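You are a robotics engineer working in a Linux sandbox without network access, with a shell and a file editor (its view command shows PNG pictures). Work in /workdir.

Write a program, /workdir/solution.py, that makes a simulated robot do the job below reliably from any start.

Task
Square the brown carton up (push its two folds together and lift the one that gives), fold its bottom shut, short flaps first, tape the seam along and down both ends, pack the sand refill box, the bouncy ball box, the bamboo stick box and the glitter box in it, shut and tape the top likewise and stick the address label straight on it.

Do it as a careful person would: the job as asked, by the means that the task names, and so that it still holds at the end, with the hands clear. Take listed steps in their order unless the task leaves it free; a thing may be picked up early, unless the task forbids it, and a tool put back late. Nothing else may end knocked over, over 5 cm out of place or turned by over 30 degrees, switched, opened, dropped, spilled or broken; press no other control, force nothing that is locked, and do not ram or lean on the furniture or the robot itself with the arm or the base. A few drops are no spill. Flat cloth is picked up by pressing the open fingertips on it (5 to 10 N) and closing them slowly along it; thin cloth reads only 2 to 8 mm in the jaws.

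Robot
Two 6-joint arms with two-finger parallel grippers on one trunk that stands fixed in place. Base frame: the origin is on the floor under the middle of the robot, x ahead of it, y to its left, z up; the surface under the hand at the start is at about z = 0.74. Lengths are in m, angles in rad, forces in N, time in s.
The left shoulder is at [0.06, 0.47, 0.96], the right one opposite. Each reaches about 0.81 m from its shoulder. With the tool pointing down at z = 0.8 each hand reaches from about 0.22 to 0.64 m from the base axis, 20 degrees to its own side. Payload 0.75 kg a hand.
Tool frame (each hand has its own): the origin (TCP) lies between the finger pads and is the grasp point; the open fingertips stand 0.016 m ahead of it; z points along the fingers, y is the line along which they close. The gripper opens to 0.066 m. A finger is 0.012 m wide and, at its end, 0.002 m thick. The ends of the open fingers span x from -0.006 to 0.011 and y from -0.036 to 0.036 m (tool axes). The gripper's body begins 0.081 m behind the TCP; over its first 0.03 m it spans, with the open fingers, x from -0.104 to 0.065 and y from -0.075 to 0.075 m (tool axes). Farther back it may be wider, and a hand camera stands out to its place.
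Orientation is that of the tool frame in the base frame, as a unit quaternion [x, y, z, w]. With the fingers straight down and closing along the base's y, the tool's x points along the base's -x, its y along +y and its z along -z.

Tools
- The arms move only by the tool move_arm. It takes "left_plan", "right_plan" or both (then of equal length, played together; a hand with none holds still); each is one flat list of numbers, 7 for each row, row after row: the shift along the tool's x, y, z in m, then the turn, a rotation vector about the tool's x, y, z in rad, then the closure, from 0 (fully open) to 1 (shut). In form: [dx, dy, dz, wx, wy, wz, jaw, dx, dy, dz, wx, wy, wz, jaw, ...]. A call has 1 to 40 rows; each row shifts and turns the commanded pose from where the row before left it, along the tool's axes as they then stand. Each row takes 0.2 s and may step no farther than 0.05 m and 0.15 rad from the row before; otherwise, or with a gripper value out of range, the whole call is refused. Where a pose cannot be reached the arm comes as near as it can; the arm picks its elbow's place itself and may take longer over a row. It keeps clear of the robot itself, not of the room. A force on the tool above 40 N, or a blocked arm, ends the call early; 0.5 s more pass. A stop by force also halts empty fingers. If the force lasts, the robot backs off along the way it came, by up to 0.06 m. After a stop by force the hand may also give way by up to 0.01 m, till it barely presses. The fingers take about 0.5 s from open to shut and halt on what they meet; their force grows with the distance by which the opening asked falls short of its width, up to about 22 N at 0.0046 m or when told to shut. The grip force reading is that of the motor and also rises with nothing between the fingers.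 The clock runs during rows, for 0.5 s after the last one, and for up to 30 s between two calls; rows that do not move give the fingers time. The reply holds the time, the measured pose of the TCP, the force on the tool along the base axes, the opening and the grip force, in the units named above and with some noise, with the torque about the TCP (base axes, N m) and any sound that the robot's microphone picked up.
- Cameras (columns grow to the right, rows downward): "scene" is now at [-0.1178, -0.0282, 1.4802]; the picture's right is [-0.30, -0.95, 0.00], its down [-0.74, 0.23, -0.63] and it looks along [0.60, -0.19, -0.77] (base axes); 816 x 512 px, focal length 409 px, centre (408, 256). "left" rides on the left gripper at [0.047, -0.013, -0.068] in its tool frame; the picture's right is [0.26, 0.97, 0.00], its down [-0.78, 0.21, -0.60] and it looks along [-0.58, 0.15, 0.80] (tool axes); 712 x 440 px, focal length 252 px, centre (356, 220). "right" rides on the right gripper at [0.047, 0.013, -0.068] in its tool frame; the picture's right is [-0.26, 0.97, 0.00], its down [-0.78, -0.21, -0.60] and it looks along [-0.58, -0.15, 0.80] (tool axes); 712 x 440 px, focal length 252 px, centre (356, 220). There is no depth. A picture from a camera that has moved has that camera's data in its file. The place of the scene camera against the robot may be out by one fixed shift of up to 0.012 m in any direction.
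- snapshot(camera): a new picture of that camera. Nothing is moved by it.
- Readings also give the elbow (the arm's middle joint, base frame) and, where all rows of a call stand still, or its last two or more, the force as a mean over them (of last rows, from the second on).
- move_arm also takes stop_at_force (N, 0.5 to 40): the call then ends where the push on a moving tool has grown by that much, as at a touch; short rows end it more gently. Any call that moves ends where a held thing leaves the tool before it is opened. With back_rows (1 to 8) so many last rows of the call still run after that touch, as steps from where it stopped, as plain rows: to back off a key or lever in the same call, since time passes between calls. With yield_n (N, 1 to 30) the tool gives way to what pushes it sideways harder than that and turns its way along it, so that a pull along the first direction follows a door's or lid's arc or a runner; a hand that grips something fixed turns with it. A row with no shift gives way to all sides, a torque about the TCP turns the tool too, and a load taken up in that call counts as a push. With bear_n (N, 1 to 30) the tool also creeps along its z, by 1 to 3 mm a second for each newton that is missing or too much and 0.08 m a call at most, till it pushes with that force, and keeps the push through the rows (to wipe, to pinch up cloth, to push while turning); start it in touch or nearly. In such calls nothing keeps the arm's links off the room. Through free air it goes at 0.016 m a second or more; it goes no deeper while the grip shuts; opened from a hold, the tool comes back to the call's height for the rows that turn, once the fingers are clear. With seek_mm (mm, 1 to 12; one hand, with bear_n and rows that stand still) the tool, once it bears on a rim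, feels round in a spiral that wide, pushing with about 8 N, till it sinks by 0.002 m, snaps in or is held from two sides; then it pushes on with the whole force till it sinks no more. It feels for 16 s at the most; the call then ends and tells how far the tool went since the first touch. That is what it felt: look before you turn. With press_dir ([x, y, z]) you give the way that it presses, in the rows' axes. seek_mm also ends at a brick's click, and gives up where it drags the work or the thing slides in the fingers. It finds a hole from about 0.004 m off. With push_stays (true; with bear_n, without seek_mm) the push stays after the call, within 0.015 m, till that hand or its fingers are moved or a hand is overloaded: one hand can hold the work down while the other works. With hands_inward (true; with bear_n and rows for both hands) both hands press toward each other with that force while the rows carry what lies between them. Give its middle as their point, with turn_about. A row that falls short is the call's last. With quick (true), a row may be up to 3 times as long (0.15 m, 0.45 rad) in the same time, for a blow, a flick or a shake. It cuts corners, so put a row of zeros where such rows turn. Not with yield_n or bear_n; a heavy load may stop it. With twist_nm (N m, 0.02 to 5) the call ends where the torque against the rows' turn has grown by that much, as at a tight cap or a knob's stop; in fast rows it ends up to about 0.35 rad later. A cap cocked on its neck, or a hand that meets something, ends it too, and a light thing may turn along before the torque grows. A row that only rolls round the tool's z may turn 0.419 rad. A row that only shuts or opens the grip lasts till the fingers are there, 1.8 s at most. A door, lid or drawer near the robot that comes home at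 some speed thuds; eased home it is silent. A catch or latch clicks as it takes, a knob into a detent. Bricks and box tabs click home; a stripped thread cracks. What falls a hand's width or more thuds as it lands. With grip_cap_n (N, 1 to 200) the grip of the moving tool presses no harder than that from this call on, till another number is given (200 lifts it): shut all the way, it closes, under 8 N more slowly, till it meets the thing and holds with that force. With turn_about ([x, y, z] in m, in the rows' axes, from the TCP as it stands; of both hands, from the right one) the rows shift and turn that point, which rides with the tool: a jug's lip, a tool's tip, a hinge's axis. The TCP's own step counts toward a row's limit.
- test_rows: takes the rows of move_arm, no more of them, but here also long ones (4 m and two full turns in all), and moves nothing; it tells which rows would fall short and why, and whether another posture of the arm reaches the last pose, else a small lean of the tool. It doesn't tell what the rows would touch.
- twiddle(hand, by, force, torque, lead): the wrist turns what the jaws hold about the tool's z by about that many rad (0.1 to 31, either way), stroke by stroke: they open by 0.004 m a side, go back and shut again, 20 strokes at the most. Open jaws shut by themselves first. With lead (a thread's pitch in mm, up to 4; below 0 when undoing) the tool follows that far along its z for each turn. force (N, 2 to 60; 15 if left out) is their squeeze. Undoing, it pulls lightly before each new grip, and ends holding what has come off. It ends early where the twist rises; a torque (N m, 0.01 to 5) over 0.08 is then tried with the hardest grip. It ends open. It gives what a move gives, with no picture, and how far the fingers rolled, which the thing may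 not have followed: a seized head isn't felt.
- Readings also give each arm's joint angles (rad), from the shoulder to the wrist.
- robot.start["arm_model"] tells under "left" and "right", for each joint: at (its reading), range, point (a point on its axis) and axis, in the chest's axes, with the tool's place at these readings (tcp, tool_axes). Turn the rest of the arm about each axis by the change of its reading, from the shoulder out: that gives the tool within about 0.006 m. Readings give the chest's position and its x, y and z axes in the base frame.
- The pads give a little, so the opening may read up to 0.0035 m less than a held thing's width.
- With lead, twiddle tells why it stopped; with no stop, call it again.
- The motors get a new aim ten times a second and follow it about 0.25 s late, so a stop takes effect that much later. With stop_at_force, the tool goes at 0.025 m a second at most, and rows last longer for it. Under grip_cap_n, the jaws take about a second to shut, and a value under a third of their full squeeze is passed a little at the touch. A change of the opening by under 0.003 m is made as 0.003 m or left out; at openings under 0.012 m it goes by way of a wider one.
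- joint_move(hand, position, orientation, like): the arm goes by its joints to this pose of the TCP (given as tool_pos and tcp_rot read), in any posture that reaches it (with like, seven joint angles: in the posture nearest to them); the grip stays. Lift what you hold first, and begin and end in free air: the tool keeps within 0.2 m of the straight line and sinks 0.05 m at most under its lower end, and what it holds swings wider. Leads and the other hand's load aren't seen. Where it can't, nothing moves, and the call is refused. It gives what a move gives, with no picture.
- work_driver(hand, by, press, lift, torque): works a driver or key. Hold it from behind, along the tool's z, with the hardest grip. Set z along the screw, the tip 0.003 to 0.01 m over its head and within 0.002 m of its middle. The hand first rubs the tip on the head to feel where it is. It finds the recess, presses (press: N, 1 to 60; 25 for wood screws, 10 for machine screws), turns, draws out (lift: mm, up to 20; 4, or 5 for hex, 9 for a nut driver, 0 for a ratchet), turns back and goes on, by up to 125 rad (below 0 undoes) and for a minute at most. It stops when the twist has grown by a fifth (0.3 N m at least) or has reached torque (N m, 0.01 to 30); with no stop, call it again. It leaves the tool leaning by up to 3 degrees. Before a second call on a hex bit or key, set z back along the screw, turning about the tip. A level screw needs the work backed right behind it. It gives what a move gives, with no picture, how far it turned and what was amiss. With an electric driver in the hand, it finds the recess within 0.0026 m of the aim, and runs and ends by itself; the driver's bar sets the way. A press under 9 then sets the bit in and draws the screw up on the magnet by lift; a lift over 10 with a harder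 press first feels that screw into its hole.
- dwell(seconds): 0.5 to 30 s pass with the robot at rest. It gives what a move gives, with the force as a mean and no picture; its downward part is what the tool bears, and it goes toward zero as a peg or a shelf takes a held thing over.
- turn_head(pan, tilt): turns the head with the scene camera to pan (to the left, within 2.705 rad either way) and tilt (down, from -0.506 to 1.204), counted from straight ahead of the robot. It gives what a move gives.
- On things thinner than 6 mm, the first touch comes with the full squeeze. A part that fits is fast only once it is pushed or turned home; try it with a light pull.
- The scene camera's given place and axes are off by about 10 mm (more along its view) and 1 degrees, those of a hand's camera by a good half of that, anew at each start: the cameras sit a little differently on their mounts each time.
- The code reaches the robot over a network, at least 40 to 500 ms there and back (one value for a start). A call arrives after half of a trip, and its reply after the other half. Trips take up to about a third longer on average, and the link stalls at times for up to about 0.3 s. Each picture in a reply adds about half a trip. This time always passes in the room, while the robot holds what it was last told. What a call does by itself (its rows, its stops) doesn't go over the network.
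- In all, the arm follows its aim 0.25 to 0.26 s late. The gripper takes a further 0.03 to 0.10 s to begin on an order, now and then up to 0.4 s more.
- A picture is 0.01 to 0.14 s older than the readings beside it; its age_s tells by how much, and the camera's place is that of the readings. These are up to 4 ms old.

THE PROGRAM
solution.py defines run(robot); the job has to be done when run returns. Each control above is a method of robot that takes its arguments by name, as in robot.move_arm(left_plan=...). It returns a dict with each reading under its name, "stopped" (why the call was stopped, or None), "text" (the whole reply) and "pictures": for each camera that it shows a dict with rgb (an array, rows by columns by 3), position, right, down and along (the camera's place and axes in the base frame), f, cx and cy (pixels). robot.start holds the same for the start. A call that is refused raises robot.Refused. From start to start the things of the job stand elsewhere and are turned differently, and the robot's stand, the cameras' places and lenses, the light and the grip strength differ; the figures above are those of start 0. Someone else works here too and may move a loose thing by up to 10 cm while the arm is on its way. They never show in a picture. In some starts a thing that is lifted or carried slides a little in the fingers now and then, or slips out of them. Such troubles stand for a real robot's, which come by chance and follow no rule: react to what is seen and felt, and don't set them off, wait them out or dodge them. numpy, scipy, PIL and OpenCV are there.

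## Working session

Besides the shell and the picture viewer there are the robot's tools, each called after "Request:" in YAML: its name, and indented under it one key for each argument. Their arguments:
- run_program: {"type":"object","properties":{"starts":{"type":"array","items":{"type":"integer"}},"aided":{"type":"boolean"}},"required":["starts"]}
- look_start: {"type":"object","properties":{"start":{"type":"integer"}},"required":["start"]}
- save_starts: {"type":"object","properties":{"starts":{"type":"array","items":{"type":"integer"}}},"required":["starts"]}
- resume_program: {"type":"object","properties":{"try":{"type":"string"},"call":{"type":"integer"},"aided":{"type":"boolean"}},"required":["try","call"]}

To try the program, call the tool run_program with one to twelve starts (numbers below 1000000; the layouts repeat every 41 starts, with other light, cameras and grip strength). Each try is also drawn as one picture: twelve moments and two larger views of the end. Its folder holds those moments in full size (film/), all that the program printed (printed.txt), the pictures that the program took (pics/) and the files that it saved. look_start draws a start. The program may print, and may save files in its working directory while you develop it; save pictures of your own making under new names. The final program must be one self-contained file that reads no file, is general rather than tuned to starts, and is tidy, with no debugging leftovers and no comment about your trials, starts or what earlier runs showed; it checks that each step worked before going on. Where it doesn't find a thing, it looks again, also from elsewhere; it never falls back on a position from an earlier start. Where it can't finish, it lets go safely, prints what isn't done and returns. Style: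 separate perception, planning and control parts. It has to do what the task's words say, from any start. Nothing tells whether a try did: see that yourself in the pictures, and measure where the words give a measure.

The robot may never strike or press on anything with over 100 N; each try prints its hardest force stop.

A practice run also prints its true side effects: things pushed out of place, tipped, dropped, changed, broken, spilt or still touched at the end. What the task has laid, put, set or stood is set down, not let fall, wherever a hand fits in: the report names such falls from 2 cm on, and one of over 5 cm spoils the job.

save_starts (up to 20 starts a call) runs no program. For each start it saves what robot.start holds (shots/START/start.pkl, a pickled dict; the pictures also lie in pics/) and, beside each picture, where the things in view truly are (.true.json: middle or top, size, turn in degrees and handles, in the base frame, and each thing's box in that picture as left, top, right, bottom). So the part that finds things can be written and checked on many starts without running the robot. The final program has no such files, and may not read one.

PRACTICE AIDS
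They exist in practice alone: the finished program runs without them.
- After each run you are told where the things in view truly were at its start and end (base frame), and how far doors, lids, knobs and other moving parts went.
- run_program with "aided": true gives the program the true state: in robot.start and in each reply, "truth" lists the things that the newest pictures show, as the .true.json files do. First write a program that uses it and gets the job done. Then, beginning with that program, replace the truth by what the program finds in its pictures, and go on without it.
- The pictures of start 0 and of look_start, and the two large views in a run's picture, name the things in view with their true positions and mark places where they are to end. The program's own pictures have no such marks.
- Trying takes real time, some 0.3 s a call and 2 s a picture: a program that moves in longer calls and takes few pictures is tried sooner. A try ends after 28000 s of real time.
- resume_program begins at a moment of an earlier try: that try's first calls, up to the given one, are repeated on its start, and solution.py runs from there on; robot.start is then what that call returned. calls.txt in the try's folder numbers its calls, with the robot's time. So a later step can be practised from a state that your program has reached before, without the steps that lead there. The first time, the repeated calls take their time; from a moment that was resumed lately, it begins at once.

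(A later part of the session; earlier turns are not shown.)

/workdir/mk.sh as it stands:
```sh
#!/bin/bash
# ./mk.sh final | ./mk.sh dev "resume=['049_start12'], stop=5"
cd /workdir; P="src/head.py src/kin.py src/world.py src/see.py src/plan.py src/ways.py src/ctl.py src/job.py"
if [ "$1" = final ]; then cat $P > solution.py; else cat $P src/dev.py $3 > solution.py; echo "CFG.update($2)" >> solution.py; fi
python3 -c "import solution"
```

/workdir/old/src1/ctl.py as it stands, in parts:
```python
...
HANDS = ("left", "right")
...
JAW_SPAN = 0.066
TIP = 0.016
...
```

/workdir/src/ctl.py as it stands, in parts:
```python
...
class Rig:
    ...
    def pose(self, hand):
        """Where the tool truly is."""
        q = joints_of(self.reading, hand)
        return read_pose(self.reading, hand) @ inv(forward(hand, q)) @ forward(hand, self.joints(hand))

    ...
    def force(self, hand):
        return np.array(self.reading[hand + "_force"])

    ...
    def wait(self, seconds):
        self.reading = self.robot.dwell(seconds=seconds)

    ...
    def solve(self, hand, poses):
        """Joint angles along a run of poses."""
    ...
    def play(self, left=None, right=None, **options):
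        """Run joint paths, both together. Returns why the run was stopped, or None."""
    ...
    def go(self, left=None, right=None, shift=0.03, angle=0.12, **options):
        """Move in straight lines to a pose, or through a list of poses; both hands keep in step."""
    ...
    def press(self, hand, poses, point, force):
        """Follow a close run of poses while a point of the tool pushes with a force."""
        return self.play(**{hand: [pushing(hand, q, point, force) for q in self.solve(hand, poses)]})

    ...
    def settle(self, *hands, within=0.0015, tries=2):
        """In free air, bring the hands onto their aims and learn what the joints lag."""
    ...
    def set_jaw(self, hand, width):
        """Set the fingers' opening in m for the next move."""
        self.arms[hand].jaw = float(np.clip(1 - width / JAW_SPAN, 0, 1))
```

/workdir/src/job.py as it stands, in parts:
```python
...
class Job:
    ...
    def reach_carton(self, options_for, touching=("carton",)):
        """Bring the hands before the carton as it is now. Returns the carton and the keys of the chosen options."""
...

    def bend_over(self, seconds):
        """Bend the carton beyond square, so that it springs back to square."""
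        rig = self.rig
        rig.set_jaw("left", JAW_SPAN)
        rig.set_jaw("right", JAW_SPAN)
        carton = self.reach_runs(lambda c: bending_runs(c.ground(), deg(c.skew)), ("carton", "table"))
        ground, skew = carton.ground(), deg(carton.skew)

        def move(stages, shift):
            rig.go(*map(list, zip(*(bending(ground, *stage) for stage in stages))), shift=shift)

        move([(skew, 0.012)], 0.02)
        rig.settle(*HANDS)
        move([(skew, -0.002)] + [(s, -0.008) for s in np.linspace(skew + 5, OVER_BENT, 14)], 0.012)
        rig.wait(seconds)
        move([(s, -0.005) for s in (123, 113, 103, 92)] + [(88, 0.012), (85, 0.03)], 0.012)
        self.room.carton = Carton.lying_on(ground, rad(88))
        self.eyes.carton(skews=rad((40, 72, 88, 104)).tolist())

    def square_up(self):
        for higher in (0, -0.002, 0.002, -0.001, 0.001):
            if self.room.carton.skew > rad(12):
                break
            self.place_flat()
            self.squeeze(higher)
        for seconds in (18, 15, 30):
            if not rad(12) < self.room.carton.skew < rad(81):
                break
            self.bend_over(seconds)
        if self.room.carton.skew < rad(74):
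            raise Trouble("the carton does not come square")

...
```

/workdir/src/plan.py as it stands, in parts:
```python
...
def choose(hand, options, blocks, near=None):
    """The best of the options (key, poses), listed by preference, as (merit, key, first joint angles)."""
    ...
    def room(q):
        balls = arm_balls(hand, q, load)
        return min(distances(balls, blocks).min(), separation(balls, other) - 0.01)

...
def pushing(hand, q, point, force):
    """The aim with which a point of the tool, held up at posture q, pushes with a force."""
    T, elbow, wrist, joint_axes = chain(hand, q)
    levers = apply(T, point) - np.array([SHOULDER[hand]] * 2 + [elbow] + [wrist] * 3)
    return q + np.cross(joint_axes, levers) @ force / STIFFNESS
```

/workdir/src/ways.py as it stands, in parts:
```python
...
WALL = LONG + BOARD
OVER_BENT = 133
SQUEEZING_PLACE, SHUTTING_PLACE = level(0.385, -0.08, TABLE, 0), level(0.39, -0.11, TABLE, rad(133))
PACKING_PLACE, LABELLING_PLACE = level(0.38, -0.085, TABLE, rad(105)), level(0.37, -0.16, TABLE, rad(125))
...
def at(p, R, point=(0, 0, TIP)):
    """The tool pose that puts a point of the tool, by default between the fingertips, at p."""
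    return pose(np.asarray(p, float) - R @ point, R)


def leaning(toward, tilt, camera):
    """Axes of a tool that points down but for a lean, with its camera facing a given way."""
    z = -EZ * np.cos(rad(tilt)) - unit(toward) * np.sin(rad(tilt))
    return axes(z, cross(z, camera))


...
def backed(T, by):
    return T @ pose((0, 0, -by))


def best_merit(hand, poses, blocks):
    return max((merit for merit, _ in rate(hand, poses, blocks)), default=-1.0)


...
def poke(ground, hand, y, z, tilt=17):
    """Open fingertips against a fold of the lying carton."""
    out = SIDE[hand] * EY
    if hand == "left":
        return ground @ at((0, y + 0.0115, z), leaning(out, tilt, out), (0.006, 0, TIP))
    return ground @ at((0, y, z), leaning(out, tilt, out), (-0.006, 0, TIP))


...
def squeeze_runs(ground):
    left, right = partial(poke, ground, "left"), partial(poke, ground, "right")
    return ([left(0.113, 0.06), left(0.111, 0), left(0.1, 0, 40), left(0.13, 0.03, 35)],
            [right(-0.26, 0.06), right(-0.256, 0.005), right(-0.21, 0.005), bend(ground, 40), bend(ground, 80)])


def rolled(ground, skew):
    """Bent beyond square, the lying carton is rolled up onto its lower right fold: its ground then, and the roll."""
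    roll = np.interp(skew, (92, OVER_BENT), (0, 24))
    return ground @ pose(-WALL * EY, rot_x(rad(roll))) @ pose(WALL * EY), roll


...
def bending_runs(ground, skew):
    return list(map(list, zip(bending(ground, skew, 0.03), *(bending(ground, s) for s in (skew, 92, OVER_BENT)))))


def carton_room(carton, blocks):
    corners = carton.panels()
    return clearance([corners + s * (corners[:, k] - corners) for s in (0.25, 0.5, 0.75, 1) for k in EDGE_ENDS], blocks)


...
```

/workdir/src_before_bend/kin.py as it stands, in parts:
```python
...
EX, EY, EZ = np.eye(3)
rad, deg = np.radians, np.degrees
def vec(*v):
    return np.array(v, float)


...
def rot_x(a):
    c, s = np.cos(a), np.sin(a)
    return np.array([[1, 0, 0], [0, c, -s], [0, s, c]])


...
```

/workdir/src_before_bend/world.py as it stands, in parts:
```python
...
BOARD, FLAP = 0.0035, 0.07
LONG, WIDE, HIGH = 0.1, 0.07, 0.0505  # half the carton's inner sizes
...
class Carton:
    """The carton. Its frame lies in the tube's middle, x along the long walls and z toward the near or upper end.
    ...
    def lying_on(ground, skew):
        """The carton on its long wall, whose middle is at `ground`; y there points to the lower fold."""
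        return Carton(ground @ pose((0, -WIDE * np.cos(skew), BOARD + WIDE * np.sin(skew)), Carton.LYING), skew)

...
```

```bash
cd /workdir && diff src_before_bend/ways.py src/ways.py; diff src_before_bend/job.py src/job.py; ls runs/059_start0 runs/059_start0/film
```

```text
5c5
< PARKING = [level(x, y, STAND, np.pi / 2) for x, y in product((-0.015, 0.07), (-0.052, 0.052))]
---
> PARKING = [level(x, y, STAND, 0) for x, y in product((-0.017, 0.081), (-0.055, 0.035))]
8a9,10
> SQUEEZING_PLACE, SHUTTING_PLACE = level(0.385, -0.08, TABLE, 0), level(0.39, -0.11, TABLE, rad(133))
> PACKING_PLACE, LABELLING_PLACE = level(0.38, -0.085, TABLE, rad(105)), level(0.37, -0.16, TABLE, rad(125))
87a90,109
> def nudge_runs(box, shift):
>     """Options for pressing shut fingers on a box and sliding it."""
>     top = apply(box.frame, (0, 0, box.size[2] / 2))
>     for tilt, azimuth, camera in product((30, 50, 10), rad((180, 135, 225)), (1, -1)):
>         toward = rot_z(azimuth) @ EX
>         first = at(top, leaning(toward, tilt, -camera * toward))
>         yield [first] + steps(first, shifted(first, shift), 0.01), [backed(first, 0.04), first, shifted(first, shift)]
> 
> 
> def nudge_merit(room, name, grips, spots, shift):
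>     """How well a box can be slid by `shift` and then be taken."""
>     box = room.boxes[name]
>     way = [Box(shifted(box.frame, s * shift), box.size) for s in np.linspace(0.25, 1, 6)]
>     outline = np.vstack([(b.corners() + b.corners()[k] * s) / (1 + s) for b in way for k in EDGE_ENDS for s in (0, 1)])
>     merit = min(clearance(outline, room.blocks(name, "table")) / 0.005, room.inside_table(way[-1].corners()) / 0.01)
>     if merit > 0:
>         merit = min(merit, plan_transfer(way[-1], HANDS, grips, spots, room.blocks(name, "table"), room.blocks(name))[0])
>     return merit
> 
> 
94,96c116,117
< def drag_runs(grounds):
<     """Options for pressing open fingers on the flat carton and sliding it through the given places."""
<     way = [grounds[0]] + through(grounds, 0.02, 0.08)
---
> def drag_runs(way):
>     """Options for pressing open fingers on the flat carton and sliding it along a close run of places."""
118,123d138
< def pin(ground, x, z):
<     """Shut fingers on the flap that lies on the table."""
<     toward = vec(-0.94, 0.34, 0)
<     return ground @ at((x, 0.02, z), leaning(toward, 43, toward))
< 
< 
130,138c145,157
< def bending_way(room, ground, skew):
<     """Places and skews through which the lying carton is bent; it slides aside where it would meet the feeder."""
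<     def room_at(slide):
<         corners = Carton.lying_on(ground @ pose(-slide * EY), rad(OVER_BENT)).panels()
<         return clearance([corners + s * (corners[:, k] - corners) for s in (0.25, 0.5, 0.75, 1) for k in EDGE_ENDS], blocks)
< 
<     blocks = np.array(room.feeder_blocks())
<     slide = best_place(room_at, np.linspace(0, 0.09, 7), 0.012)[1]
<     return [(ground @ pose(-slide * np.interp(s, (skew, max(100, skew + 10)), (0, 1)) * EY), s) for s in np.linspace(skew, OVER_BENT, 9)]
---
> def rolled(ground, skew):
>     """Bent beyond square, the lying carton is rolled up onto its lower right fold: its ground then, and the roll."""
>     roll = np.interp(skew, (92, OVER_BENT), (0, 24))
>     return ground @ pose(-WALL * EY, rot_x(rad(roll))) @ pose(WALL * EY), roll
> 
> 
> def bending(ground, skew, out=0.0):
>     """Both hands on the end walls of the lying carton, beside the folds that they push together."""
>     (frame, roll), s = rolled(ground, skew), rad(skew)
>     spot = vec(0, LONG, BOARD) + 0.022 * vec(0, -np.cos(s), np.sin(s)) + (BOARD + max(out, -0.003)) * vec(0, np.sin(s), np.cos(s))
>     tilt = np.interp(skew - roll, (30, 92, 109), (17, 44, 57)) + roll
>     return frame @ at(spot, leaning(EY, tilt, EY), (-0.006, 0, TIP)), bend(ground, skew - roll, out)
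> 
139a159,160
> def bending_runs(ground, skew):
>     return list(map(list, zip(bending(ground, skew, 0.03), *(bending(ground, s) for s in (skew, 92, OVER_BENT)))))
141,144c162,165
< def bending_runs(way):
<     (first, skew), (last, _) = way[0], way[-1]
<     return ([pin(first, -0.134, 0.04), pin(first, -0.108, 0.018), pin(first, -0.108, 0), pin(last, -0.108, 0)],
<             [bend(first, skew, 0.025)] + [bend(*stage) for stage in way[4::4]])
---
> 
> def carton_room(carton, blocks):
>     corners = carton.panels()
>     return clearance([corners + s * (corners[:, k] - corners) for s in (0.25, 0.5, 0.75, 1) for k in EDGE_ENDS], blocks)
147a169
>     """How well the flat carton can be squared up and stood up where it lies."""
149,150c171,175
<     merit = min(clearance(outline, blocks) / 0.015, 1 + room.inside_table(outline) / 0.03)
<     for hand, run in zip(HANDS * 2, squeeze_runs(ground) + bending_runs(bending_way(room, ground, 30))):
---
>     merit = min(clearance(outline, blocks) / 0.015, 2 + room.inside_table(outline) / 0.03)
>     for skew in (35, 65, 92, 110, OVER_BENT):
>         if merit > 0:
>             merit = min(merit, carton_room(Carton.lying_on(rolled(ground, skew)[0], rad(skew)), blocks) / 0.015)
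>     for hand, run in zip(HANDS * 2, list(squeeze_runs(ground)) + bending_runs(ground, 30)):
152a178,180
>     if merit > 0.25:
>         for hand, options in standing_up(Carton.lying_on(ground, np.pi / 2), SHUTTING_PLACE).items():
>             merit = min(merit, 0.2 + choose(hand, options, blocks)[0])
166,167c194,195
< def places_round(x, y, z, yaw, spans):
<     """Level frames round a preferred one, the nearest first."""
---
> def places_round(place, z, spans):
>     """Level frames at height z round a preferred one, the nearest first."""
169c197
<     return [level(x + i * spans[0], y + j * spans[1], z, rad(yaw + k * spans[2])) for i, j, k in grid]
---
>     return [level(place[0, 3] + i * spans[0], place[1, 3] + j * spans[1], z, yaw_of(place) + rad(k * spans[2])) for i, j, k in grid]
242c270
<     return clamps(way, -depth, [(0, 1, 34, 6, -28), (0, 1, 34, 30, -38)], [(0, 1, 46, 38, -24), (0, 1, 40, 25, -30)])
---
>     return clamps(way, -depth, [(0, 1, 34, 6, -28), (0, 1, 34, 30, -38), (0, 1, 46, 14, -32)], [(0, 1, 46, 38, -24), (0, 1, 40, 25, -30)])
387a416,432
> 
> 
> LABEL_PINCHES = list(product((0, -20, 20, -40, -55), (25, 32), (1, -1)))
> 
> 
> def peeling_options(room, rim):
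>     blocks = room.blocks("carton")
>     return [(kind, peeling_run(room.feeder, *kind)) for kind in LABEL_PINCHES
>             if best_merit("left", laying_run(rim, kind[0], kind[2]), blocks) > 0.25]
> 
> 
> def labelling_merit(room, place):
>     merit = standing_merit(room, place, [("right", [dab(lifted(place, HIGH), x, 0) for x in (-0.09, 0.06)])])
>     if merit > 0:
>         blocks = np.vstack([room.blocks("carton", "feeder"), [Carton(place, flaps=np.full((2, 4), 90)).block()]])
>         merit = min(merit, choose("left", peeling_options(room, lifted(place, HIGH)), blocks)[0])
>     return merit
14c14
<         self.gun_home, self.gun_grip = None, GUN_GRIP
---
>         self.gun_home, self.gun_grip, self.floors = None, GUN_GRIP, {1: 0.0, -1: 0.0}
58c58
<         for _ in range(4):
---
>         for _ in range(5):
62,63c62,64
<             if merit <= 0:
<                 raise Trouble(f"the {name} is out of reach")
---
>             if merit <= 0.1:
>                 self.nudge_box(name, list(grips_of(box)), spots)
>                 continue
102a104,122
>     def nudge_box(self, name, grips, spots):
>         """Slide a box with the fingertips to where it can be gripped."""
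>         rig, room, box = self.rig, self.room, self.room.boxes[name]
>         shifts = sorted((vec(x, y, 0) for x, y in product((-0.03, -0.06, -0.09, 0), (0, 0.04, -0.04, 0.08, -0.08))), key=np.linalg.norm)
>         merit, shift = best_place(partial(nudge_merit, room, name, grips, spots), shifts[1:], 0.6)
>         if merit <= 0.1:
>             raise Trouble(f"the {name} is out of reach")
>         options = list(nudge_runs(box, shift))
>         hand = max(HANDS, key=lambda h: choose(h, options, room.blocks(name))[0])
>         rig.set_jaw(hand, 0)
>         run = self.reach((name,), **{hand: options})[hand]
>         if near(self.eyes.box(name).frame, box.frame, 0.008):
>             rig.go(**{hand: backed(run[0], 0.008)})
>             rig.settle(hand)
>             rig.press(hand, run[:1] * 2 + run, vec(0, 0, TIP), -6 * EZ)
>             rig.go(**{hand: [lifted(run[-1], 0.012), lifted(run[-1], 0.06)]})
>             room.boxes[name] = Box(shifted(box.frame, shift), box.size)
>             self.eyes.box(name)
> 
106d125
<         waiting, free = list(room.boxes), list(PARKING)
107a127
>             waiting = [name for name, box in room.boxes.items() if box.frame[2, 3] < STAND]
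109a130
>             free = sorted(PARKING, key=lambda spot: any(gap(spot, box.frame)[0] < 0.07 for box in room.boxes.values()))
113,116c134
<             if self.move_box(name, HANDS, grips_of, spots, rise=0.05):
<                 waiting.remove(name)
<                 free.pop(0)
<             else:
---
>             if not self.move_box(name, HANDS, grips_of, spots, rise=0.05):
122,123c140,141
<         room, floors = self.room, {1: 0.0, -1: 0.0}
<         for name, end in STACKS:
---
>         room, floors = self.room, self.floors
>         for name, end in [stack for stack in STACKS if stack[0] in room.boxes]:
142c160
<         if merit_of(room.carton.ground()) >= 0.25:
---
>         if merit_of(room.carton.ground()) >= 0.35:
144,145c162,163
<         best, goal = best_place(merit_of, places_round(0.445, -0.09, TABLE, 0, (0.015, 0.03, 10)), 0.55)
<         for _ in range(5):
---
>         best, goal = best_place(merit_of, places_round(SQUEEZING_PLACE, TABLE, (0.02, 0.025, 8)), 0.65)
>         for _ in range(7):
147c165
<             if merit_of(start) >= min(0.25, best - 0.1):
---
>             if merit_of(start) >= min(0.35, best - 0.15):
149,151c167,169
<             way = drag_way(room, start, goal)
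<             options, blocks = list(drag_runs(way)), room.blocks("carton", "table")
<             hand = max(HANDS, key=lambda h: choose(h, options, blocks)[0])
---
>             way, blocks = [start] + through(drag_way(room, start, goal), 0.02, 0.08), room.blocks("carton", "table")
>             parts = [(hand, list(drag_runs(way[:max(2, int(share * len(way)))]))) for share in (1, 0.6, 0.3) for hand in HANDS[::-1]]
>             hand, options = best_place(lambda part: choose(*part, blocks)[0], parts, 0.4)[1]
158a177
>             room.carton = Carton.lying_on(run[-1] @ inv(run[0]) @ start, room.carton.skew)
205,211c224,234
<         rig.set_jaw("left", 0)
<         carton = self.reach_runs(lambda c: bending_runs(bending_way(self.room, c.ground(), deg(c.skew))), ("carton", "table"))
<         way = bending_way(self.room, carton.ground(), deg(carton.skew))
<         first, last = way[0][0], way[-1][0]
<         rig.go(left=pin(first, -0.108, 0.018))
<         rig.go(left=pin(first, -0.108, -0.005), shift=0.008)
<         rig.go(left=[pin(ground, -0.108, -0.005) for ground, _ in way], right=[bend(*stage, -0.008) for stage in way], shift=0.015)
---
>         rig.set_jaw("left", JAW_SPAN)
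>         rig.set_jaw("right", JAW_SPAN)
>         carton = self.reach_runs(lambda c: bending_runs(c.ground(), deg(c.skew)), ("carton", "table"))
>         ground, skew = carton.ground(), deg(carton.skew)
> 
>         def move(stages, shift):
>             rig.go(*map(list, zip(*(bending(ground, *stage) for stage in stages))), shift=shift)
> 
>         move([(skew, 0.012)], 0.02)
>         rig.settle(*HANDS)
>         move([(skew, -0.002)] + [(s, -0.008) for s in np.linspace(skew + 5, OVER_BENT, 14)], 0.012)
213,216c236,238
<         rig.go(right=[bend(last, 100), bend(last, 85, 0.01), bend(last, 72, 0.025)])
<         rig.go(left=[pin(last, -0.11, 0.02), pin(last, -0.134, 0.04)])
<         self.room.carton = Carton.lying_on(last, rad(88))
<         self.eyes.carton(skews=rad((72, 88, 104)).tolist())
---
>         move([(s, -0.005) for s in (123, 113, 103, 92)] + [(88, 0.012), (85, 0.03)], 0.012)
>         self.room.carton = Carton.lying_on(ground, rad(88))
>         self.eyes.carton(skews=rad((40, 72, 88, 104)).tolist())
254c276
<         merit, place = best_place(partial(shutting_merit, self.room), places_round(0.39, -0.11, height, 133, (0.012, 0.02, 4)))
---
>         merit, place = best_place(partial(shutting_merit, self.room), places_round(SHUTTING_PLACE, height, (0.012, 0.02, 4)))
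274c296
<         merit, place = best_place(partial(packing_merit, self.room), places_round(0.38, -0.085, ON_BOTTOM, 105, (0.012, 0.02, 6)), 0.5)
---
>         merit, place = best_place(partial(packing_merit, self.room), places_round(PACKING_PLACE, ON_BOTTOM, (0.012, 0.02, 6)), 0.5)
283,284c305,308
<         place = self.shutting_place(ON_BOTTOM)
<         self.carry(partial(sliding, place=place, height=0.02))
---
>         self.slide_to(self.shutting_place(ON_BOTTOM), 0.02)
> 
>     def slide_to(self, place, height):
>         self.carry(partial(sliding, place=place, height=height))
427a452,453
>         if labelling_merit(room, room.carton.frame) < 0.4:
>             self.slide_to(best_place(partial(labelling_merit, room), places_round(LABELLING_PLACE, ON_BOTTOM, (0.02, 0.02, 10)))[1], 0.02)
430,433c456
<         rim, blocks = room.carton.rim(), room.blocks("carton")
<         kinds = [(yaw, pitch, flip) for yaw, pitch, flip in product((0, -20, 20, -40), (25, 32), (1, -1))
<                  if best_merit("left", laying_run(rim, yaw, flip), blocks) > 0]
<         yaw, pitch, flip = self.reach(("feeder",), left=[(kind, peeling_run(room.feeder, *kind)) for kind in kinds])["left"]
---
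>         yaw, pitch, flip = self.reach(("feeder",), left=peeling_options(room, room.carton.rim()))["left"]
runs/059_start0:
calls.txt
film
film.png
log.txt
looks.pkl
pics
printed.txt
solution.py
states.pkl

runs/059_start0/film:
00_0s.png
01_30s.png
02_57s.png
03_70s.png
04_89s.png
05_112s.png
06_134s.png
07_158s.png
08_181s.png
09_224s.png
10_259s.png
11_307s.png
```

```bash
cd /workdir && cat mont.py data.py; sed -n 1,60p mock.py
```

```text
import sys
from PIL import Image
def mont(files, cols, out, scale=1.0, crop=None):
    ims=[Image.open(f).convert('RGB') for f in files]
    if crop: ims=[i.crop(crop) for i in ims]
    w=int(max(i.width for i in ims)*scale);h=int(max(i.height for i in ims)*scale)
    rows=(len(ims)+cols-1)//cols
    M=Image.new('RGB',(w*cols,h*rows))
    for k,i in enumerate(ims):
        M.paste(i.resize((int(i.width*scale),int(i.height*scale)),Image.LANCZOS),((k%cols)*w,(k//cols)*h))
    M.save(out)
if __name__=='__main__':
    mont(sys.argv[4:],int(sys.argv[2]),sys.argv[1],float(sys.argv[3]))
import pickle,glob,os,numpy as np,cv2,solution
def looks(r):
    L=[]; f=open(f'runs/{r}/looks.pkl','rb')
    while True:
        try: L.append(pickle.load(f))
        except EOFError: break
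    files=[p for p in sorted(glob.glob(f'runs/{r}/pics/*.png')) if not os.path.basename(p).startswith('000')]
    files=files[len(files)-len(L):]
    for l,p in zip(L,files): l['file']=p; assert l['camera'] in p,(l['camera'],p)
    S=solution; last={h:S.aside(np.array([0,0,0,0,1.,0])) for h in S.HANDS}
    for i,l in enumerate(L):
        if 'left_joint angles' in l['reading']: continue
        q=dict(last)
        for m in L[max(0,i-2):i+3]:
            h=m['camera']
            if h!='scene' and (m is l or (abs(m['n']-l['n'])<=2 and 'carton' in m['tag'] and 'carton' in l['tag'])):
                p=m['pic']; T=S.pose(p['position'],S.axes(p['along'],p['down']))@S.inv(CAM[h]); P=S.postures(h,T,-0.1)
                if P: q[h]=min(P,key=lambda a:abs(a[3])+abs(a[5])+9*(a[4]<0)*(m['step']==0))
        for h in S.HANDS: l['reading'][h+'_joint angles']=np.insert(q[h]*S.JOINT_SIGN[h],2,0); l['reading'][h+'_opening']=0.066
    return L
CAM={h:solution.pose([0.047,-s*0.013,-0.068],solution.axes([-0.58,s*0.15,0.8],[-0.78,s*0.21,-0.6])) for h,s in (('left',1),('right',-1))}
def rgb(l): return cv2.imread(l['file'])[...,::-1].copy()
import json
def reading(l): return dict(l['reading'],pictures={l['camera']:dict(l['pic'],rgb=rgb(l))})
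def view(l,cal=np.zeros(30),loads=None): return solution.View(l['camera'],reading(l),cal,loads or dict(left=None,right=None))
def truth(r,L=None):
    n=int(r.split('start')[1]); T={}
    if os.path.exists(f'shots/{n}'): T={t['name']:t for c in ('scene','left','right') for t in json.load(open(f'shots/{n}/pics/000_{c}.true.json'))['things']}
    for l in L or []:
        for t in l['reading'].get('truth') or []: T[t['name']]=t
    return T
def draw(v,sights,reach=4,zoom=1):
    im=np.clip(v.rgb,0,255).astype(np.uint8)[...,::-1].copy(); im[v.blind>0]=im[v.blind>0]*0.7+np.array([70,0,0])
    im=cv2.resize(im,None,fx=zoom,fy=zoom,interpolation=cv2.INTER_CUBIC)
    for s in sights:
        if s[0] is not v: continue
        o=solution.Outline(*s); off,c=o.match(reach); ok=o.agreement()
        for uv,n,d,cc,k,outer in zip(o.uv,o.normal,off,c,ok,o.outer):
            p=lambda u:tuple(((u*zoom-0.5)*8).astype(int))
            if cc>0.1: cv2.line(im,p(uv),p(uv+n*d),(0,255,255),1,cv2.LINE_AA,3)
            cv2.circle(im,p(uv),8,((0,160,0) if outer else (255,120,0)) if k else (0,0,255),-1,cv2.LINE_AA,3)
    return im
def sheet(ims,cols,f='/tmp/a.png',scale=1):
    h=max(i.shape[0] for i in ims); w=max(i.shape[1] for i in ims); ims=[np.pad(i,((0,h-i.shape[0]),(0,w-i.shape[1]),(0,0))) for i in ims]; ims+=[ims[0]*0]*(-len(ims)%cols)
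    cv2.imwrite(f,cv2.resize(np.vstack([np.hstack(ims[i:i+cols]) for i in range(0,len(ims),cols)]),None,fx=scale,fy=scale,interpolation=cv2.INTER_AREA))
"""kinematic dry run: python3 mock.py START..."""
import os,sys,pickle,json,numpy as np
from scipy.spatial.transform import Rotation
os.environ['MOCK']='1'
import solution as S
class Mock:
    class Refused(Exception): pass
    def __init__(s,n):
        s.start=pickle.load(open(f'shots/{n}/start.pkl','rb')); s.t=0; s.o=dict(s.start,text='heard: rip',stopped=None,pictures={}); s.n=0
        s.T={h:S.pose(s.o[h+'_tool_pos'],Rotation.from_quat(s.o[h+'_tcp_rot']).as_matrix()) for h in S.HANDS}
        s.q={h:S.joints_of(s.o,h) for h in s.T}; s.job=None
    def move_arm(s,**kw):
        s.n+=1
        for h in s.T:
            if h+'_plan' not in kw: continue
            rows=np.array(kw[h+'_plan']).reshape(-1,7); assert 1<=len(rows)<=40
            for i,r in enumerate(rows):
                assert np.linalg.norm(r[:3])<=0.05 and np.linalg.norm(r[3:6])<=0.15,r
                s.T[h]=s.T[h]@S.pose(r[:3],S.turn(r[3:6]))
                q=S.inverse(h,s.T[h],s.q[h],0.0)
                if q is None: print('!! UNREACHABLE',h,'call',s.n,'row',i,s.T[h][:3,3].round(3),s.T[h][:3,2].round(2))
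                else:
                    if np.abs(q-s.q[h]).max()>0.6: print('!! JUMP',h,'call',s.n,'row',i,s.q[h].round(2),q.round(2))
                    s.q[h]=q
            s.o[h+'_tool_pos']=list(s.T[h][:3,3]); s.o[h+'_tcp_rot']=list(Rotation.from_matrix(s.T[h][:3,:3]).as_quat())
            s.o[h+'_joint angles']=list(np.insert(s.q[h]*S.JOINT_SIGN[h],2,0)); s.o[h+'_opening']=round(0.066*(1-rows[-1,6]),3) or 0.047
        sep=S.separation(*[S.arm_balls(h,s.q[h]) for h in s.T])
        if sep<0.005: print('!! CLOSE %.3f'%sep,'call',s.n)
        s.t+=0.7+0.2*len(rows); s.o['t']=s.t
        return dict(s.o)
    def joint_move(s,hand,position,orientation,like):
        s.T[hand]=S.pose(position,Rotation.from_quat(orientation).as_matrix()); s.q[hand]=np.delete(like,2)*S.JOINT_SIGN[hand]; s.t+=2; print('   jump',hand)
        return s.move_arm(**{hand+'_plan':[0]*6+[1-s.o[hand+'_opening']/0.066]})
    def dwell(s,seconds): s.t+=seconds; s.o['t']=s.t; return dict(s.o)
    def __getattr__(s,k): return lambda **kw: dict(s.o)
if __name__=='__main__':
    import io,contextlib
    S.CFG.update(truth=True,resume=None,stop=int(os.environ.get('STOP',99)))
    _c=S.Rig.begin
    def begin(rig,blocks,work,options,goals):
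        m={h:round(float(S.choose(h,o,work,rig.arms[h].aim)[0]),2) for h,o in options.items()}
        if min(m.values())<0.45: print('   low merit',m)
        return _c(rig,blocks,work,options,goals)
    S.Rig.begin=begin
    _p=S.Rig.press
    def press(rig,hand,poses,point,force):
        r=_p(rig,hand,poses,point,force); room=rig.room; g=poses[-1]@S.inv(poses[0])@room.carton.ground(); print(*(('   dragged',hand,S.mm(g[:2,3]),round(S.deg(S.yaw_of(g)))) if force[2]<-7 else ('   nudged',hand,S.mm((poses[-1]-poses[0])[:2,3])))); return r
    S.Rig.press=press
    _i=S.Job.__init__
    def init(j,r): _i(j,r); j.rig.room=j.room
    S.Job.__init__=init
    S.Taping.where=lambda s:S.vec(s.key[0],0,s.key[1])
    verbose='-v' in sys.argv
    for n in [int(a) for a in sys.argv[1:] if a!='-v']:
        m=Mock(n); b=io.StringIO()
        try:
            with contextlib.redirect_stdout(b): S.run(m)
        finally:
            L=b.getvalue().splitlines()
            if verbose: print('\n'.join(L))
```

```bash
cd /workdir && cp -r src src_roll && python3 - <<'EOF'
import re
p='src/ways.py'; s=open(p).read()
a=s.index('def rolled(ground, skew):'); b=s.index('def carton_room(')
s=s[:a]+'''def straddle(ground, flip, skew):
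    """The right hand astride the upper right fold: one fingertip on the top wall, the other on the end wall."""
    s, tilt = rad(skew), np.interp(skew, (90, OVER_BENT), (40, 22))
    depth = ASTRIDE * np.sin(rad(tilt)) - BOARD
    lower = vec(0, -WALL - 2 * WIDE * np.cos(s) + depth * min(1 / np.tan(s), np.tan(rad(tilt))), BOARD + 2 * WIDE * np.sin(s) - depth)
    return ground @ at(lower + ASTRIDE / 2 * rot_x(rad(tilt)) @ EY, leaning(-EY, tilt, flip * EX))


def stop_at_fold(ground, out, z):
    return poke(ground, "left", WALL + out, z, 42)


def bending_options(ground, skew):
    def own(flip):
        return [backed(straddle(ground, flip, skew), 0.04)] + [straddle(ground, flip, s) for s in (skew, 60, 92, OVER_BENT)]

    return {"left": [(None, [stop_at_fold(ground, *spot) for spot in ((0.01, 0.04), (0, 0.003), (0.05, 0.03), (0.13, 0.07))])],
            "right": [(flip, own(flip)) for flip in (1, -1)]}


'''+s[b:]
s=s.replace("OVER_BENT = 133\n","OVER_BENT, ASTRIDE = 133, 0.03\n")
s=s.replace("carton_room(Carton.lying_on(rolled(ground, skew)[0], rad(skew)), blocks)","carton_room(Carton.lying_on(ground, rad(skew)), blocks)")
s=s.replace('''    for hand, run in zip(HANDS * 2, list(squeeze_runs(ground)) + bending_runs(ground, 30)):
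        if merit > 0:
            merit = min(merit, best_merit(hand, run, blocks))
''','''    for hand, run in zip(HANDS, squeeze_runs(ground)):
        if merit > 0:
            merit = min(merit, best_merit(hand, run, blocks), choose(hand, bending_options(ground, 30)[hand], blocks)[0])
''')
open(p,'w').write(s)
p='src/job.py'; s=open(p).read()
a=s.index('    def bend_over(self, seconds):'); b=s.index('    def square_up(self):')
s=s[:a]+'''    def bend_over(self, seconds):
        """Bend the carton beyond square, so that it springs back to square."""
        rig = self.rig
        rig.set_jaw("left", JAW_SPAN)
        rig.set_jaw("right", ASTRIDE)
        carton, keys = self.reach_carton(lambda c: bending_options(c.ground(), deg(c.skew)), ("carton", "table"))
        ground, first = carton.ground(), deg(carton.skew)
        stop, astride = partial(stop_at_fold, ground), partial(straddle, ground, keys["right"])

        def swing(skews, *pushes):
            """Take the fold through the skews while pushing along the end wall."""
            forces = [push * ground[:3, :3] @ rot_x(-rad(skew)) @ EY
                      for skew, push in zip(skews, np.interp(skews, np.sort(skews[[0, -1]]), pushes))]
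            rig.press("right", [astride(skew) for skew in skews], vec(0, 0, TIP), forces)

        rig.go(left=stop(0, 0.012), right=backed(astride(first), 0.012))
        rig.settle(*HANDS)
        rig.go(left=stop(-0.001, -0.001), right=astride(first), shift=0.006)
        swing(np.linspace(first, 60, 8), 4, 9)
        swing(np.linspace(60, 93, 8), 9, 10)
        rig.go(left=[stop(0.02, 0.015), stop(0.05, 0.03), stop(0.13, 0.07)])
        swing(np.linspace(93, OVER_BENT, 10), 10, 7)
        rig.wait(seconds)
        swing(np.linspace(OVER_BENT, 88, 10), 0, 5)
        rig.go(right=backed(astride(84), 0.04), shift=0.012)
        self.room.carton = Carton.lying_on(ground, rad(88))
        self.eyes.carton(skews=rad((40, 72, 88, 104)).tolist())

'''+s[b:]
open(p,'w').write(s)
p='src/ctl.py'; s=open(p).read()
s=s.replace('''        """Follow a close run of poses while a point of the tool pushes with a force."""
        return self.play(**{hand: [pushing(hand, q, point, force) for q in self.solve(hand, poses)]})''','''        """Follow a close run of poses while a point of the tool pushes with a force, or with one for each pose."""
        forces = np.broadcast_to(force, (len(poses), 3))
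        return self.play(**{hand: [pushing(hand, q, point, f) for q, f in zip(self.solve(hand, poses), forces)]})''')
open(p,'w').write(s)
p='mock.py'; s=open(p).read()
s=s.replace("r=_p(rig,hand,poses,point,force); room=rig.room;","r=_p(rig,hand,poses,point,force); room=rig.room\n        if np.ndim(force)>1: return r\n        pass;")
open(p,'w').write(s)
EOF
cat mall.sh; ./mk.sh dev "resume=None" && timeout 300 ./mall.sh
```

```text
#!/bin/bash
cd /workdir; (timeout 550 python3 mock.py $(seq 0 2 30) > /tmp/m0.txt 2>&1 & timeout 550 python3 mock.py $(seq 1 2 29) > /tmp/m1.txt 2>&1; wait); cat /tmp/m0.txt /tmp/m1.txt | sort -n | sed "s/low merit/lm/g; s/'//g" | cut -c1-300
0 t 684 
1 t 699 
2 t 693 14:lm {left: 0.35, right: 1.0}
3 t 688 
4 t 684 
5 t 689 
6 t 681 
7 t 686 14:lm {left: 0.28, right: 1.0}
8 t 715 1:nudged left [-30 0]
9 t 692 1:nudged left [-30 0]
10 t 698 
11 t 685 
12 t 691 
13 t 695 
14 t 695 10:lm {left: 0.21, right: 1.0} | 12:lm {left: 0.1, right: 0.72}
15 t 690 1:nudged left [-30 0]
16 t 685 1:lm {left: 0.4}
17 t 694 
18 t 685 14:lm {left: 0.28, right: 1.0}
19 t 674 
20 t 701 1:lm {right: 0.36} | 1:nudged right [-30 0]
21 t 686 
22 t 698 7:lm {left: 0.34, right: 1.0} | 10:lm {left: 0.21, right: 1.0} | 12:lm {left: 0.1, right: 0.89}
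23 t 685 1:lm {right: 0.35}
24 t 692 
25 t 679 14:lm {left: 0.38, right: 1.0}
26 t 683 
27 t 673 14:lm {left: 0.38, right: 1.0}
28 t 705 0:!! UNREACHABLE left call 1 row 0 [ 0.353 -0.004 0.996] [-0. 0. -1.]
29 t 685 
30 t 697 14:lm {left: 0.38, right: 1.0}
```

```bash
cd /workdir && ./mk.sh dev "resume=['059_start0','059_start1','059_start8','059_start22','059_start28'],stop=7,verbose={2:2},rescue=True,watch=2000"
```

```text
(no output)
```

Request:
resume_program:
  try: "059_start0"
  call: 93
  aided: true

```text
start 0: the program ran to its end; ended at 339 s after 144 calls; force stops 0; side effects: order gun is still touched; order sand is still touched; order sticks is still touched; order balls is still touched; order glitter is still touched; picture: runs/060_start0/film.png
truly, at the start (base frame, m): brown carton middle [0.472, -0.15, 0.742], turned -95.0 degrees; sand refill box middle [0.314, 0.079, 0.758], turned 177.0 degrees; brown carton inside top [0.428, -0.147, 0.813], turned -95.0 degrees; bouncy ball box middle [0.431, 0.139, 0.757], turned 160.0 degrees; bamboo stick box middle [0.293, -0.119, 0.755], turned 155.0 degrees; glitter box middle [0.464, 0.027, 0.756], turned -107.0 degrees; address label middle [0.57, 0.09, 0.815], turned -80.0 degrees; brown carton left bottom flap middle [0.392, -0.113, 0.748], turned to 0.0 degrees (shut 90.0, open 0.0); brown carton front bottom flap middle [0.386, -0.143, 0.742], turned to 0.0 degrees (shut 90.0, open 0.0); label feeder middle [0.596, 0.095, 0.777], turned -80.0 degrees; brown carton back bottom flap middle [0.374, -0.283, 0.751], turned to 0.0 degrees (shut 90.0, open 0.0); brown carton left wall middle [0.474, -0.12, 0.748], turned to 2.0 degrees (shut 90.0, open 0.0); brown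 carton back wall middle [0.46, -0.29, 0.751], turned to 178.0 degrees (shut 90.0, open 0.0); brown carton left top flap middle [0.557, -0.127, 0.748], turned to 0.0 degrees (shut 90.0, open 0.0); brown carton front top flap middle [0.558, -0.157, 0.742], turned to 0.0 degrees (shut 90.0, open 0.0); brown carton back top flap middle [0.546, -0.297, 0.751], turned to 0.0 degrees (shut 90.0, open 0.0)
truly, at the end (base frame, m): brown carton middle [0.357, -0.165, 0.861], turned -35.0 degrees; sand refill box middle [-0.017, -0.056, 0.851], turned 91.0 degrees; brown carton inside top [0.398, -0.107, 0.906], turned -35.0 degrees; bouncy ball box middle [-0.016, 0.033, 0.85], turned -89.0 degrees; bamboo stick box middle [0.084, -0.056, 0.848], turned -90.0 degrees; glitter box middle [0.082, 0.035, 0.849], turned 89.0 degrees; address label middle [0.57, 0.09, 0.815], turned -80.0 degrees; red tape gun middle [0.45, -0.497, 0.793], turned 11.0 degrees; yellow face cloth middle [0.461, -0.774, 0.755], its own corners [[0.419, -0.773, 0.742], [0.418, -0.884, 0.745], [0.511, -0.884, 0.743], [0.55, -0.738, 0.743]], 47% lying open; brown carton front top flap middle [0.357, -0.165, 0.775], turned to 1.8 degrees (shut 90.0, open 0.0); brown carton right top flap middle [0.481, -0.166, 0.779], turned to 0.0 degrees (shut 90.0, open 0.0); brown carton right wall middle [0.481, -0.166, 0.861], turned to 90.0 degrees (shut 90.0, open 0.0); blue face cloth middle [0.647, -0.826, 0.755], its own corners [[0.654, -0.732, 0.743], [0.577, -0.815, 0.743], [0.649, -0.977, 0.745], [0.727, -0.766, 0.743]], 47% lying open; brown carton right bottom flap middle [0.452, -0.145, 0.91], turned to 86.8 degrees (shut 90.0, open 0.0); brown carton front bottom flap middle [0.372, -0.143, 0.935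], turned to 49.4 degrees (shut 90.0, open 0.0); carton leaflet middle [0.774, -0.272, 0.873], turned -89.0 degrees
truly, parts that move: brown carton left bottom flap turns from 90 (shut) to 0 (open) degrees: 0 at the start, 0 to 123.8 on the way, 86.6 at the end; brown carton front bottom flap turns from 90 (shut) to 0 (open) degrees: 0 at the start, -11.4 to 87.6 on the way, 49.4 at the end; brown carton back bottom flap turns from 90 (shut) to 0 (open) degrees: 0 at the start, -4.6 to 65.5 on the way, 36.8 at the end; brown carton left wall turns from 90 (shut) to 0 (open) degrees: 2 at the start, 2 to 135 on the way, 90 at the end; brown carton back wall turns from 90 (shut) to 0 (open) degrees: 178 at the start, 45 to 178 on the way, 90 at the end; brown carton left top flap turns from 90 (shut) to 0 (open) degrees: 0 at the start, 0 to 0 on the way, -0 at the end; brown carton front top flap turns from 90 (shut) to 0 (open) degrees: 0 at the start, -0.4 to 4.7 on the way, 1.8 at the end; brown carton back top flap turns from 90 (shut) to 0 (open) degrees: 0 at the start, 0 to 1.3 on the way, 0.5 at the end
```

```bash
cd /workdir; cut -c1-220 runs/060*/log.txt
```

```text
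## 2 square the carton up: t154 call 93 pics 0 real 0
  t157.8 l[324 413 1012]e[-0 -2 -2]F[9 -1 2]o58 r[461 -234 802]e[-0 2 5]F[-11 -6 3]o66 at[466 -220 747] yaw85 up-0.00 th2 fl[0 0 0 0]
t158 sr 0.2s sup0.91 carton at[466 -220 747] yaw85 up-0.00 th2 fl[0 0 0 0] err [-3 3 -0]0.5 th-0 [0 0 0 0] 
  t159.6 l[323 415 1011]e[-1 -0 -2]F[8 -1 2]o58 r[462 -234 761]e[-0 3 6]F[2 0 3]o66 at[466 -220 747] yaw85 up-0.00 th2 fl[0 0 0 0]
  t162.2 l[323 415 1011]e[-1 -0 -3]F[8 -1 2]o58 r[401 -169 753]e[9 4 17]F[7 3 4]o66 at[404 -154 747] yaw98 up0.00 th2 fl[0 0 0 0]
  t163.6 l[323 415 1011]e[-1 -0 -3]F[8 0 2]o58 r[397 -168 820]e[-1 1 3]F[-0 -1 -7]o66 at[402 -154 747] yaw98 up0.00 th2 fl[0 0 0 0]
t164 sr 0.2s sup0.93 carton at[402 -154 747] yaw98 up0.00 th2 fl[0 0 0 0] err [-3 2 -0]0.3 th0 [0 0 0 0] 
  t168.1 l[374 35 804]e[0 -1 3]F[-7 10 2]o66 r[426 -343 801]e[0 2 2]F[11 3 -5]o66 at[402 -154 747] yaw98 up0.00 th2 fl[0 0 0 0]
t168 slr 0.3s sup0.92 carton at[402 -154 746] yaw98 up0.00 th2 fl[0 0 0 0] err [-2 2 -0]0.2 th-0 [0 0 0 0] 
  t170.1 l[375 30 757]e[0 -2 3]F[-9 10 4]o66 r[426 -337 759]e[1 2 5]F[3 1 5]o66 at[402 -154 746] yaw98 up0.00 th2 fl[0 0 0 0]
  t171.2 l[375 32 753]e[-0 -0 -1]F[3 -1 3]o66 r[426 -339 755]e[0 1 0]F[-9 -2 4]o66 at[402 -154 746] yaw98 up0.00 th2 fl[0 0 0 0]
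  t172.2 l[374 33 752]e[-1 1 -2]F[7 -8 -7]o66 r[426 -339 754]e[1 1 0]F[-9 -1 5]o66 at[402 -154 746] yaw98 up0.00 th2 fl[0 0 0 0]
  t173.9 l[374 32 742]e[-0 -1 7]F[-10 15 14]o66 r[427 -339 744]e[2 1 9]F[-15 -7 26]o66 at[402 -154 746] yaw98 up0.00 th2 fl[0 0 0 0]
  t174.9 l[374 32 743]e[-0 -0 2]F[1 -2 -5]o66 r[424 -338 748]e[-1 1 -1]F[3 1 -7]o66 at[402 -154 746] yaw98 up0.00 th2 fl[0 0 0 0]
  t176.0 l[374 32 743]e[-0 -0 3]F[1 -2 -4]o66 r[426 -340 750]e[1 -0 1]F[11 3 -7]o66 at[402 -154 746] yaw98 up0.00 th2 fl[0 0 0 0]
  t177.0 l[374 32 743]e[-0 -0 3]F[1 -2 -5]o66 r[426 -340 750]e[1 -0 1]F[11 1 -6]o66 at[402 -154 746] yaw98 up0.00 th2 fl[0 0 0 0]
  t179.1 l[378 28 743]e[2 4 2]F[-14 20 12]o66 r[426 -311 749]e[6 -13 0]F[-8 -17 5]o66 at[402 -144 746] yaw98 up-0.00 th2 fl[0 0 0 0]
  t183.8 l[378 28 743]e[2 4 2]F[-11 18 12]o66 r[422 -294 814]e[5 -10 0]F[-0 -9 -7]o66 at[401 -135 779] yaw98 up0.00 th30 fl[0 0 0 0]
t184 slr 0.4s sup0.94 carton at[401 -135 779] yaw98 up-0.00 th30 fl[0 0 0 0] err [-3 2 -0]0.3 th-0 [0 0 0 0] 
  t186.1 l[379 28 744]e[3 3 4]F[5 -1 1]o66 r[420 -282 832]e[4 -9 1]F[2 -6 -5]o66 at[400 -129 789] yaw97 up-0.00 th40 fl[0 0 0 0]
  t187.5 l[379 28 745]e[3 3 4]F[4 1 3]o66 r[420 -259 855]e[7 -10 6]F[0 -8 -0]o66 at[399 -118 801] yaw97 up-0.00 th53 fl[0 0 0 0]
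  t188.9 l[379 29 746]e[3 4 4]F[4 1 1]o66 r[418 -236 869]e[8 -9 10]F[-2 -9 3]o66 at[398 -106 808] yaw98 up-0.00 th64 fl[0 0 0 0]
  t190.2 l[379 29 746]e[3 3 5]F[0 3 3]o66 r[415 -215 878]e[7 -6 13]F[-9 -13 15]o66 at[397 -96 813] yaw98 up-0.00 th74 fl[0 0 0 0]
  t191.9 l[379 28 746]e[3 3 5]F[-1 2 1]o66 r[422 -307 827]e[1 -0 1]F[1 1 4]o66 at[403 -138 775] yaw98 up-0.00 th26 fl[0 0 0 0]
  t193.1 l[372 54 772]e[-0 1 -2]F[6 -9 -8]o66 r[422 -307 827]e[1 -1 0]F[1 1 4]o66 at[403 -137 775] yaw98 up0.00 th26 fl[0 0 0 0]
t193 slr 0.5s sup0.91 carton at[403 -137 775] yaw98 up0.00 th26 fl[0 0 0 0] err [-3 2 -0]0.2 th-0 [0 0 0 0] 
  t198.5 l[375 49 782]e[-0 2 -1]F[5 -5 -8]o66 r[424 -303 829]e[1 -2 1]F[3 0 4]o30 at[403 -137 775] yaw98 up0.00 th26 fl[0 0 0 0]
t198 slr 0.3s sup0.91 carton at[403 -137 775] yaw98 up0.00 th26 fl[0 0 0 0] err [-3 2 -0]0.3 th0 [0 0 0 0] 
  t200.6 l[376 37 756]e[0 0 -0]F[-5 6 5]o66 r[421 -283 808]e[-0 -1 -1]F[-0 -1 4]o30 at[403 -137 775] yaw98 up0.00 th26 fl[0 0 0 0]
  t201.9 l[376 37 756]e[1 -0 -0]F[-4 7 6]o66 r[421 -282 808]e[0 0 -0]F[-10 -2 2]o30 at[403 -137 774] yaw98 up0.00 th26 fl[0 0 0 0]
  t203.3 l[378 36 747]e[2 -0 4]F[-8 11 12]o66 r[422 -275 802]e[2 0 2]F[-2 -2 5]o30 at[403 -136 774] yaw98 up0.00 th26 fl[0 0 0 0]
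  t206.3 l[378 36 746]e[2 -0 3]F[-8 12 12]o65 r[410 -229 850]e[3 -6 0]F[0 -4 -6]o32 at[398 -111 800] yaw97 up-0.00 th52 fl[0 0 0 0]
  t208.8 l[379 36 746]e[3 -0 3]F[-7 10 12]o66 r[407 -164 876]e[7 -3 13]F[-8 -10 15]o36 at[396 -75 813] yaw99 up0.00 th86 fl[0 0 0 0]
  t210.8 l[358 166 812]e[0 -0 -2]F[7 -6 -8]o66 r[407 -163 876]e[7 -1 13]F[-5 -9 14]o36 at[396 -74 813] yaw99 up0.00 th86 fl[0 0 0 0]
   t214.2 STOP stopped in row 10 (right hand): the held thing left the tool; the commanded pose is now the measured one
  t214.2 l[357 167 812]e[-1 1 -2]F[1 0 2]o66 r[393 -81 841]e[0 0 -0]F[3 2 2]o30 at[390 -35 793] yaw98 up0.00 th135 fl[0 0 0 0]
  t235.8 l[356 167 812]e[-1 1 -2]F[-0 0 -0]o66 r[405 -169 879]e[1 -1 1]F[10 6 -4]o30 at[396 -82 814] yaw98 up0.00 th92 fl[-0 0 0 0]
  t237.4 l[356 167 812]e[-1 1 -2]F[0 -1 0]o66 r[409 -204 907]e[-1 -2 -1]F[6 3 -6]o30 at[396 -82 814] yaw98 up-0.00 th92 fl[-0 0 0 0]
t237 slr 0.5s sup0.96 carton at[396 -82 814] yaw98 up0.00 th92 fl[-0 0 0 0] err [-2 3 -0]-0.1 th-0 [0 -0 0 0] 
## 3 stand the carton up: t237 call 173 pics 49 real 186
t248 slr 0.3s sup0.83 carton at[397 -82 814] yaw98 up-0.00 th92 fl[-0 0 0 0] err [-3 2 -0]-0.5 th-0 [0 0 0 0] 
t262 slr 0.3s sup0.92 carton at[389 -109 861] yaw135 up1.00 th87 fl[-0 0 0 0] err [-2 2 -1]0.6 th1 [1 2 1 -1] 
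## 4 fold the bottom's short flaps: t262 call 190 pics 55 real 236
t270 slr 0.3s sup0.90 carton at[389 -109 862] yaw135 up1.00 th87 fl[-0 0 0 0] err [-2 2 -1]-0.3 th-1 [3 1 2 -1] 
t285 slr 0.5s sup0.89 carton at[391 -110 861] yaw138 up1.00 th88 fl[72 -1 73 -1] err [-3 2 -1]0.0 th-1 [-1 0 -2 -0] 
## 5 fold the bottom's long flaps: t285 call 203 pics 61 real 285
t293 slr 0.3s sup0.83 carton at[391 -110 861] yaw138 up1.00 th88 fl[72 -1 73 -1] err [-3 2 -1]0.1 th-0 [1 0 1 -1] 
t324 slr 0.5s sup0.76 carton at[398 -107 861] yaw145 up1.00 th90 fl[87 49 87 37] err [-2 3 -1]-0.6 th0 [-5 -2 -3 -0] 
## 6 tape the bottom: t324 call 226 pics 67 real 374
t331 sr 0.2s sup0.87 gun moved [1 -2 0]0.6 err [-0 2 0]0.4
   gun in hand: roller [4 -0 -8] turn [-0 2 -0] o22 true centre/handle off [-3 -2 -1][-2 -3 10]
!! TROUBLE t339 tape the bottom the right hand cannot work at [0.2  0.03 1.17] ['tape:2137', 'reach_runs:1749', 'reach_carton:1740', 'reach:1734', 'begin:1653']
```

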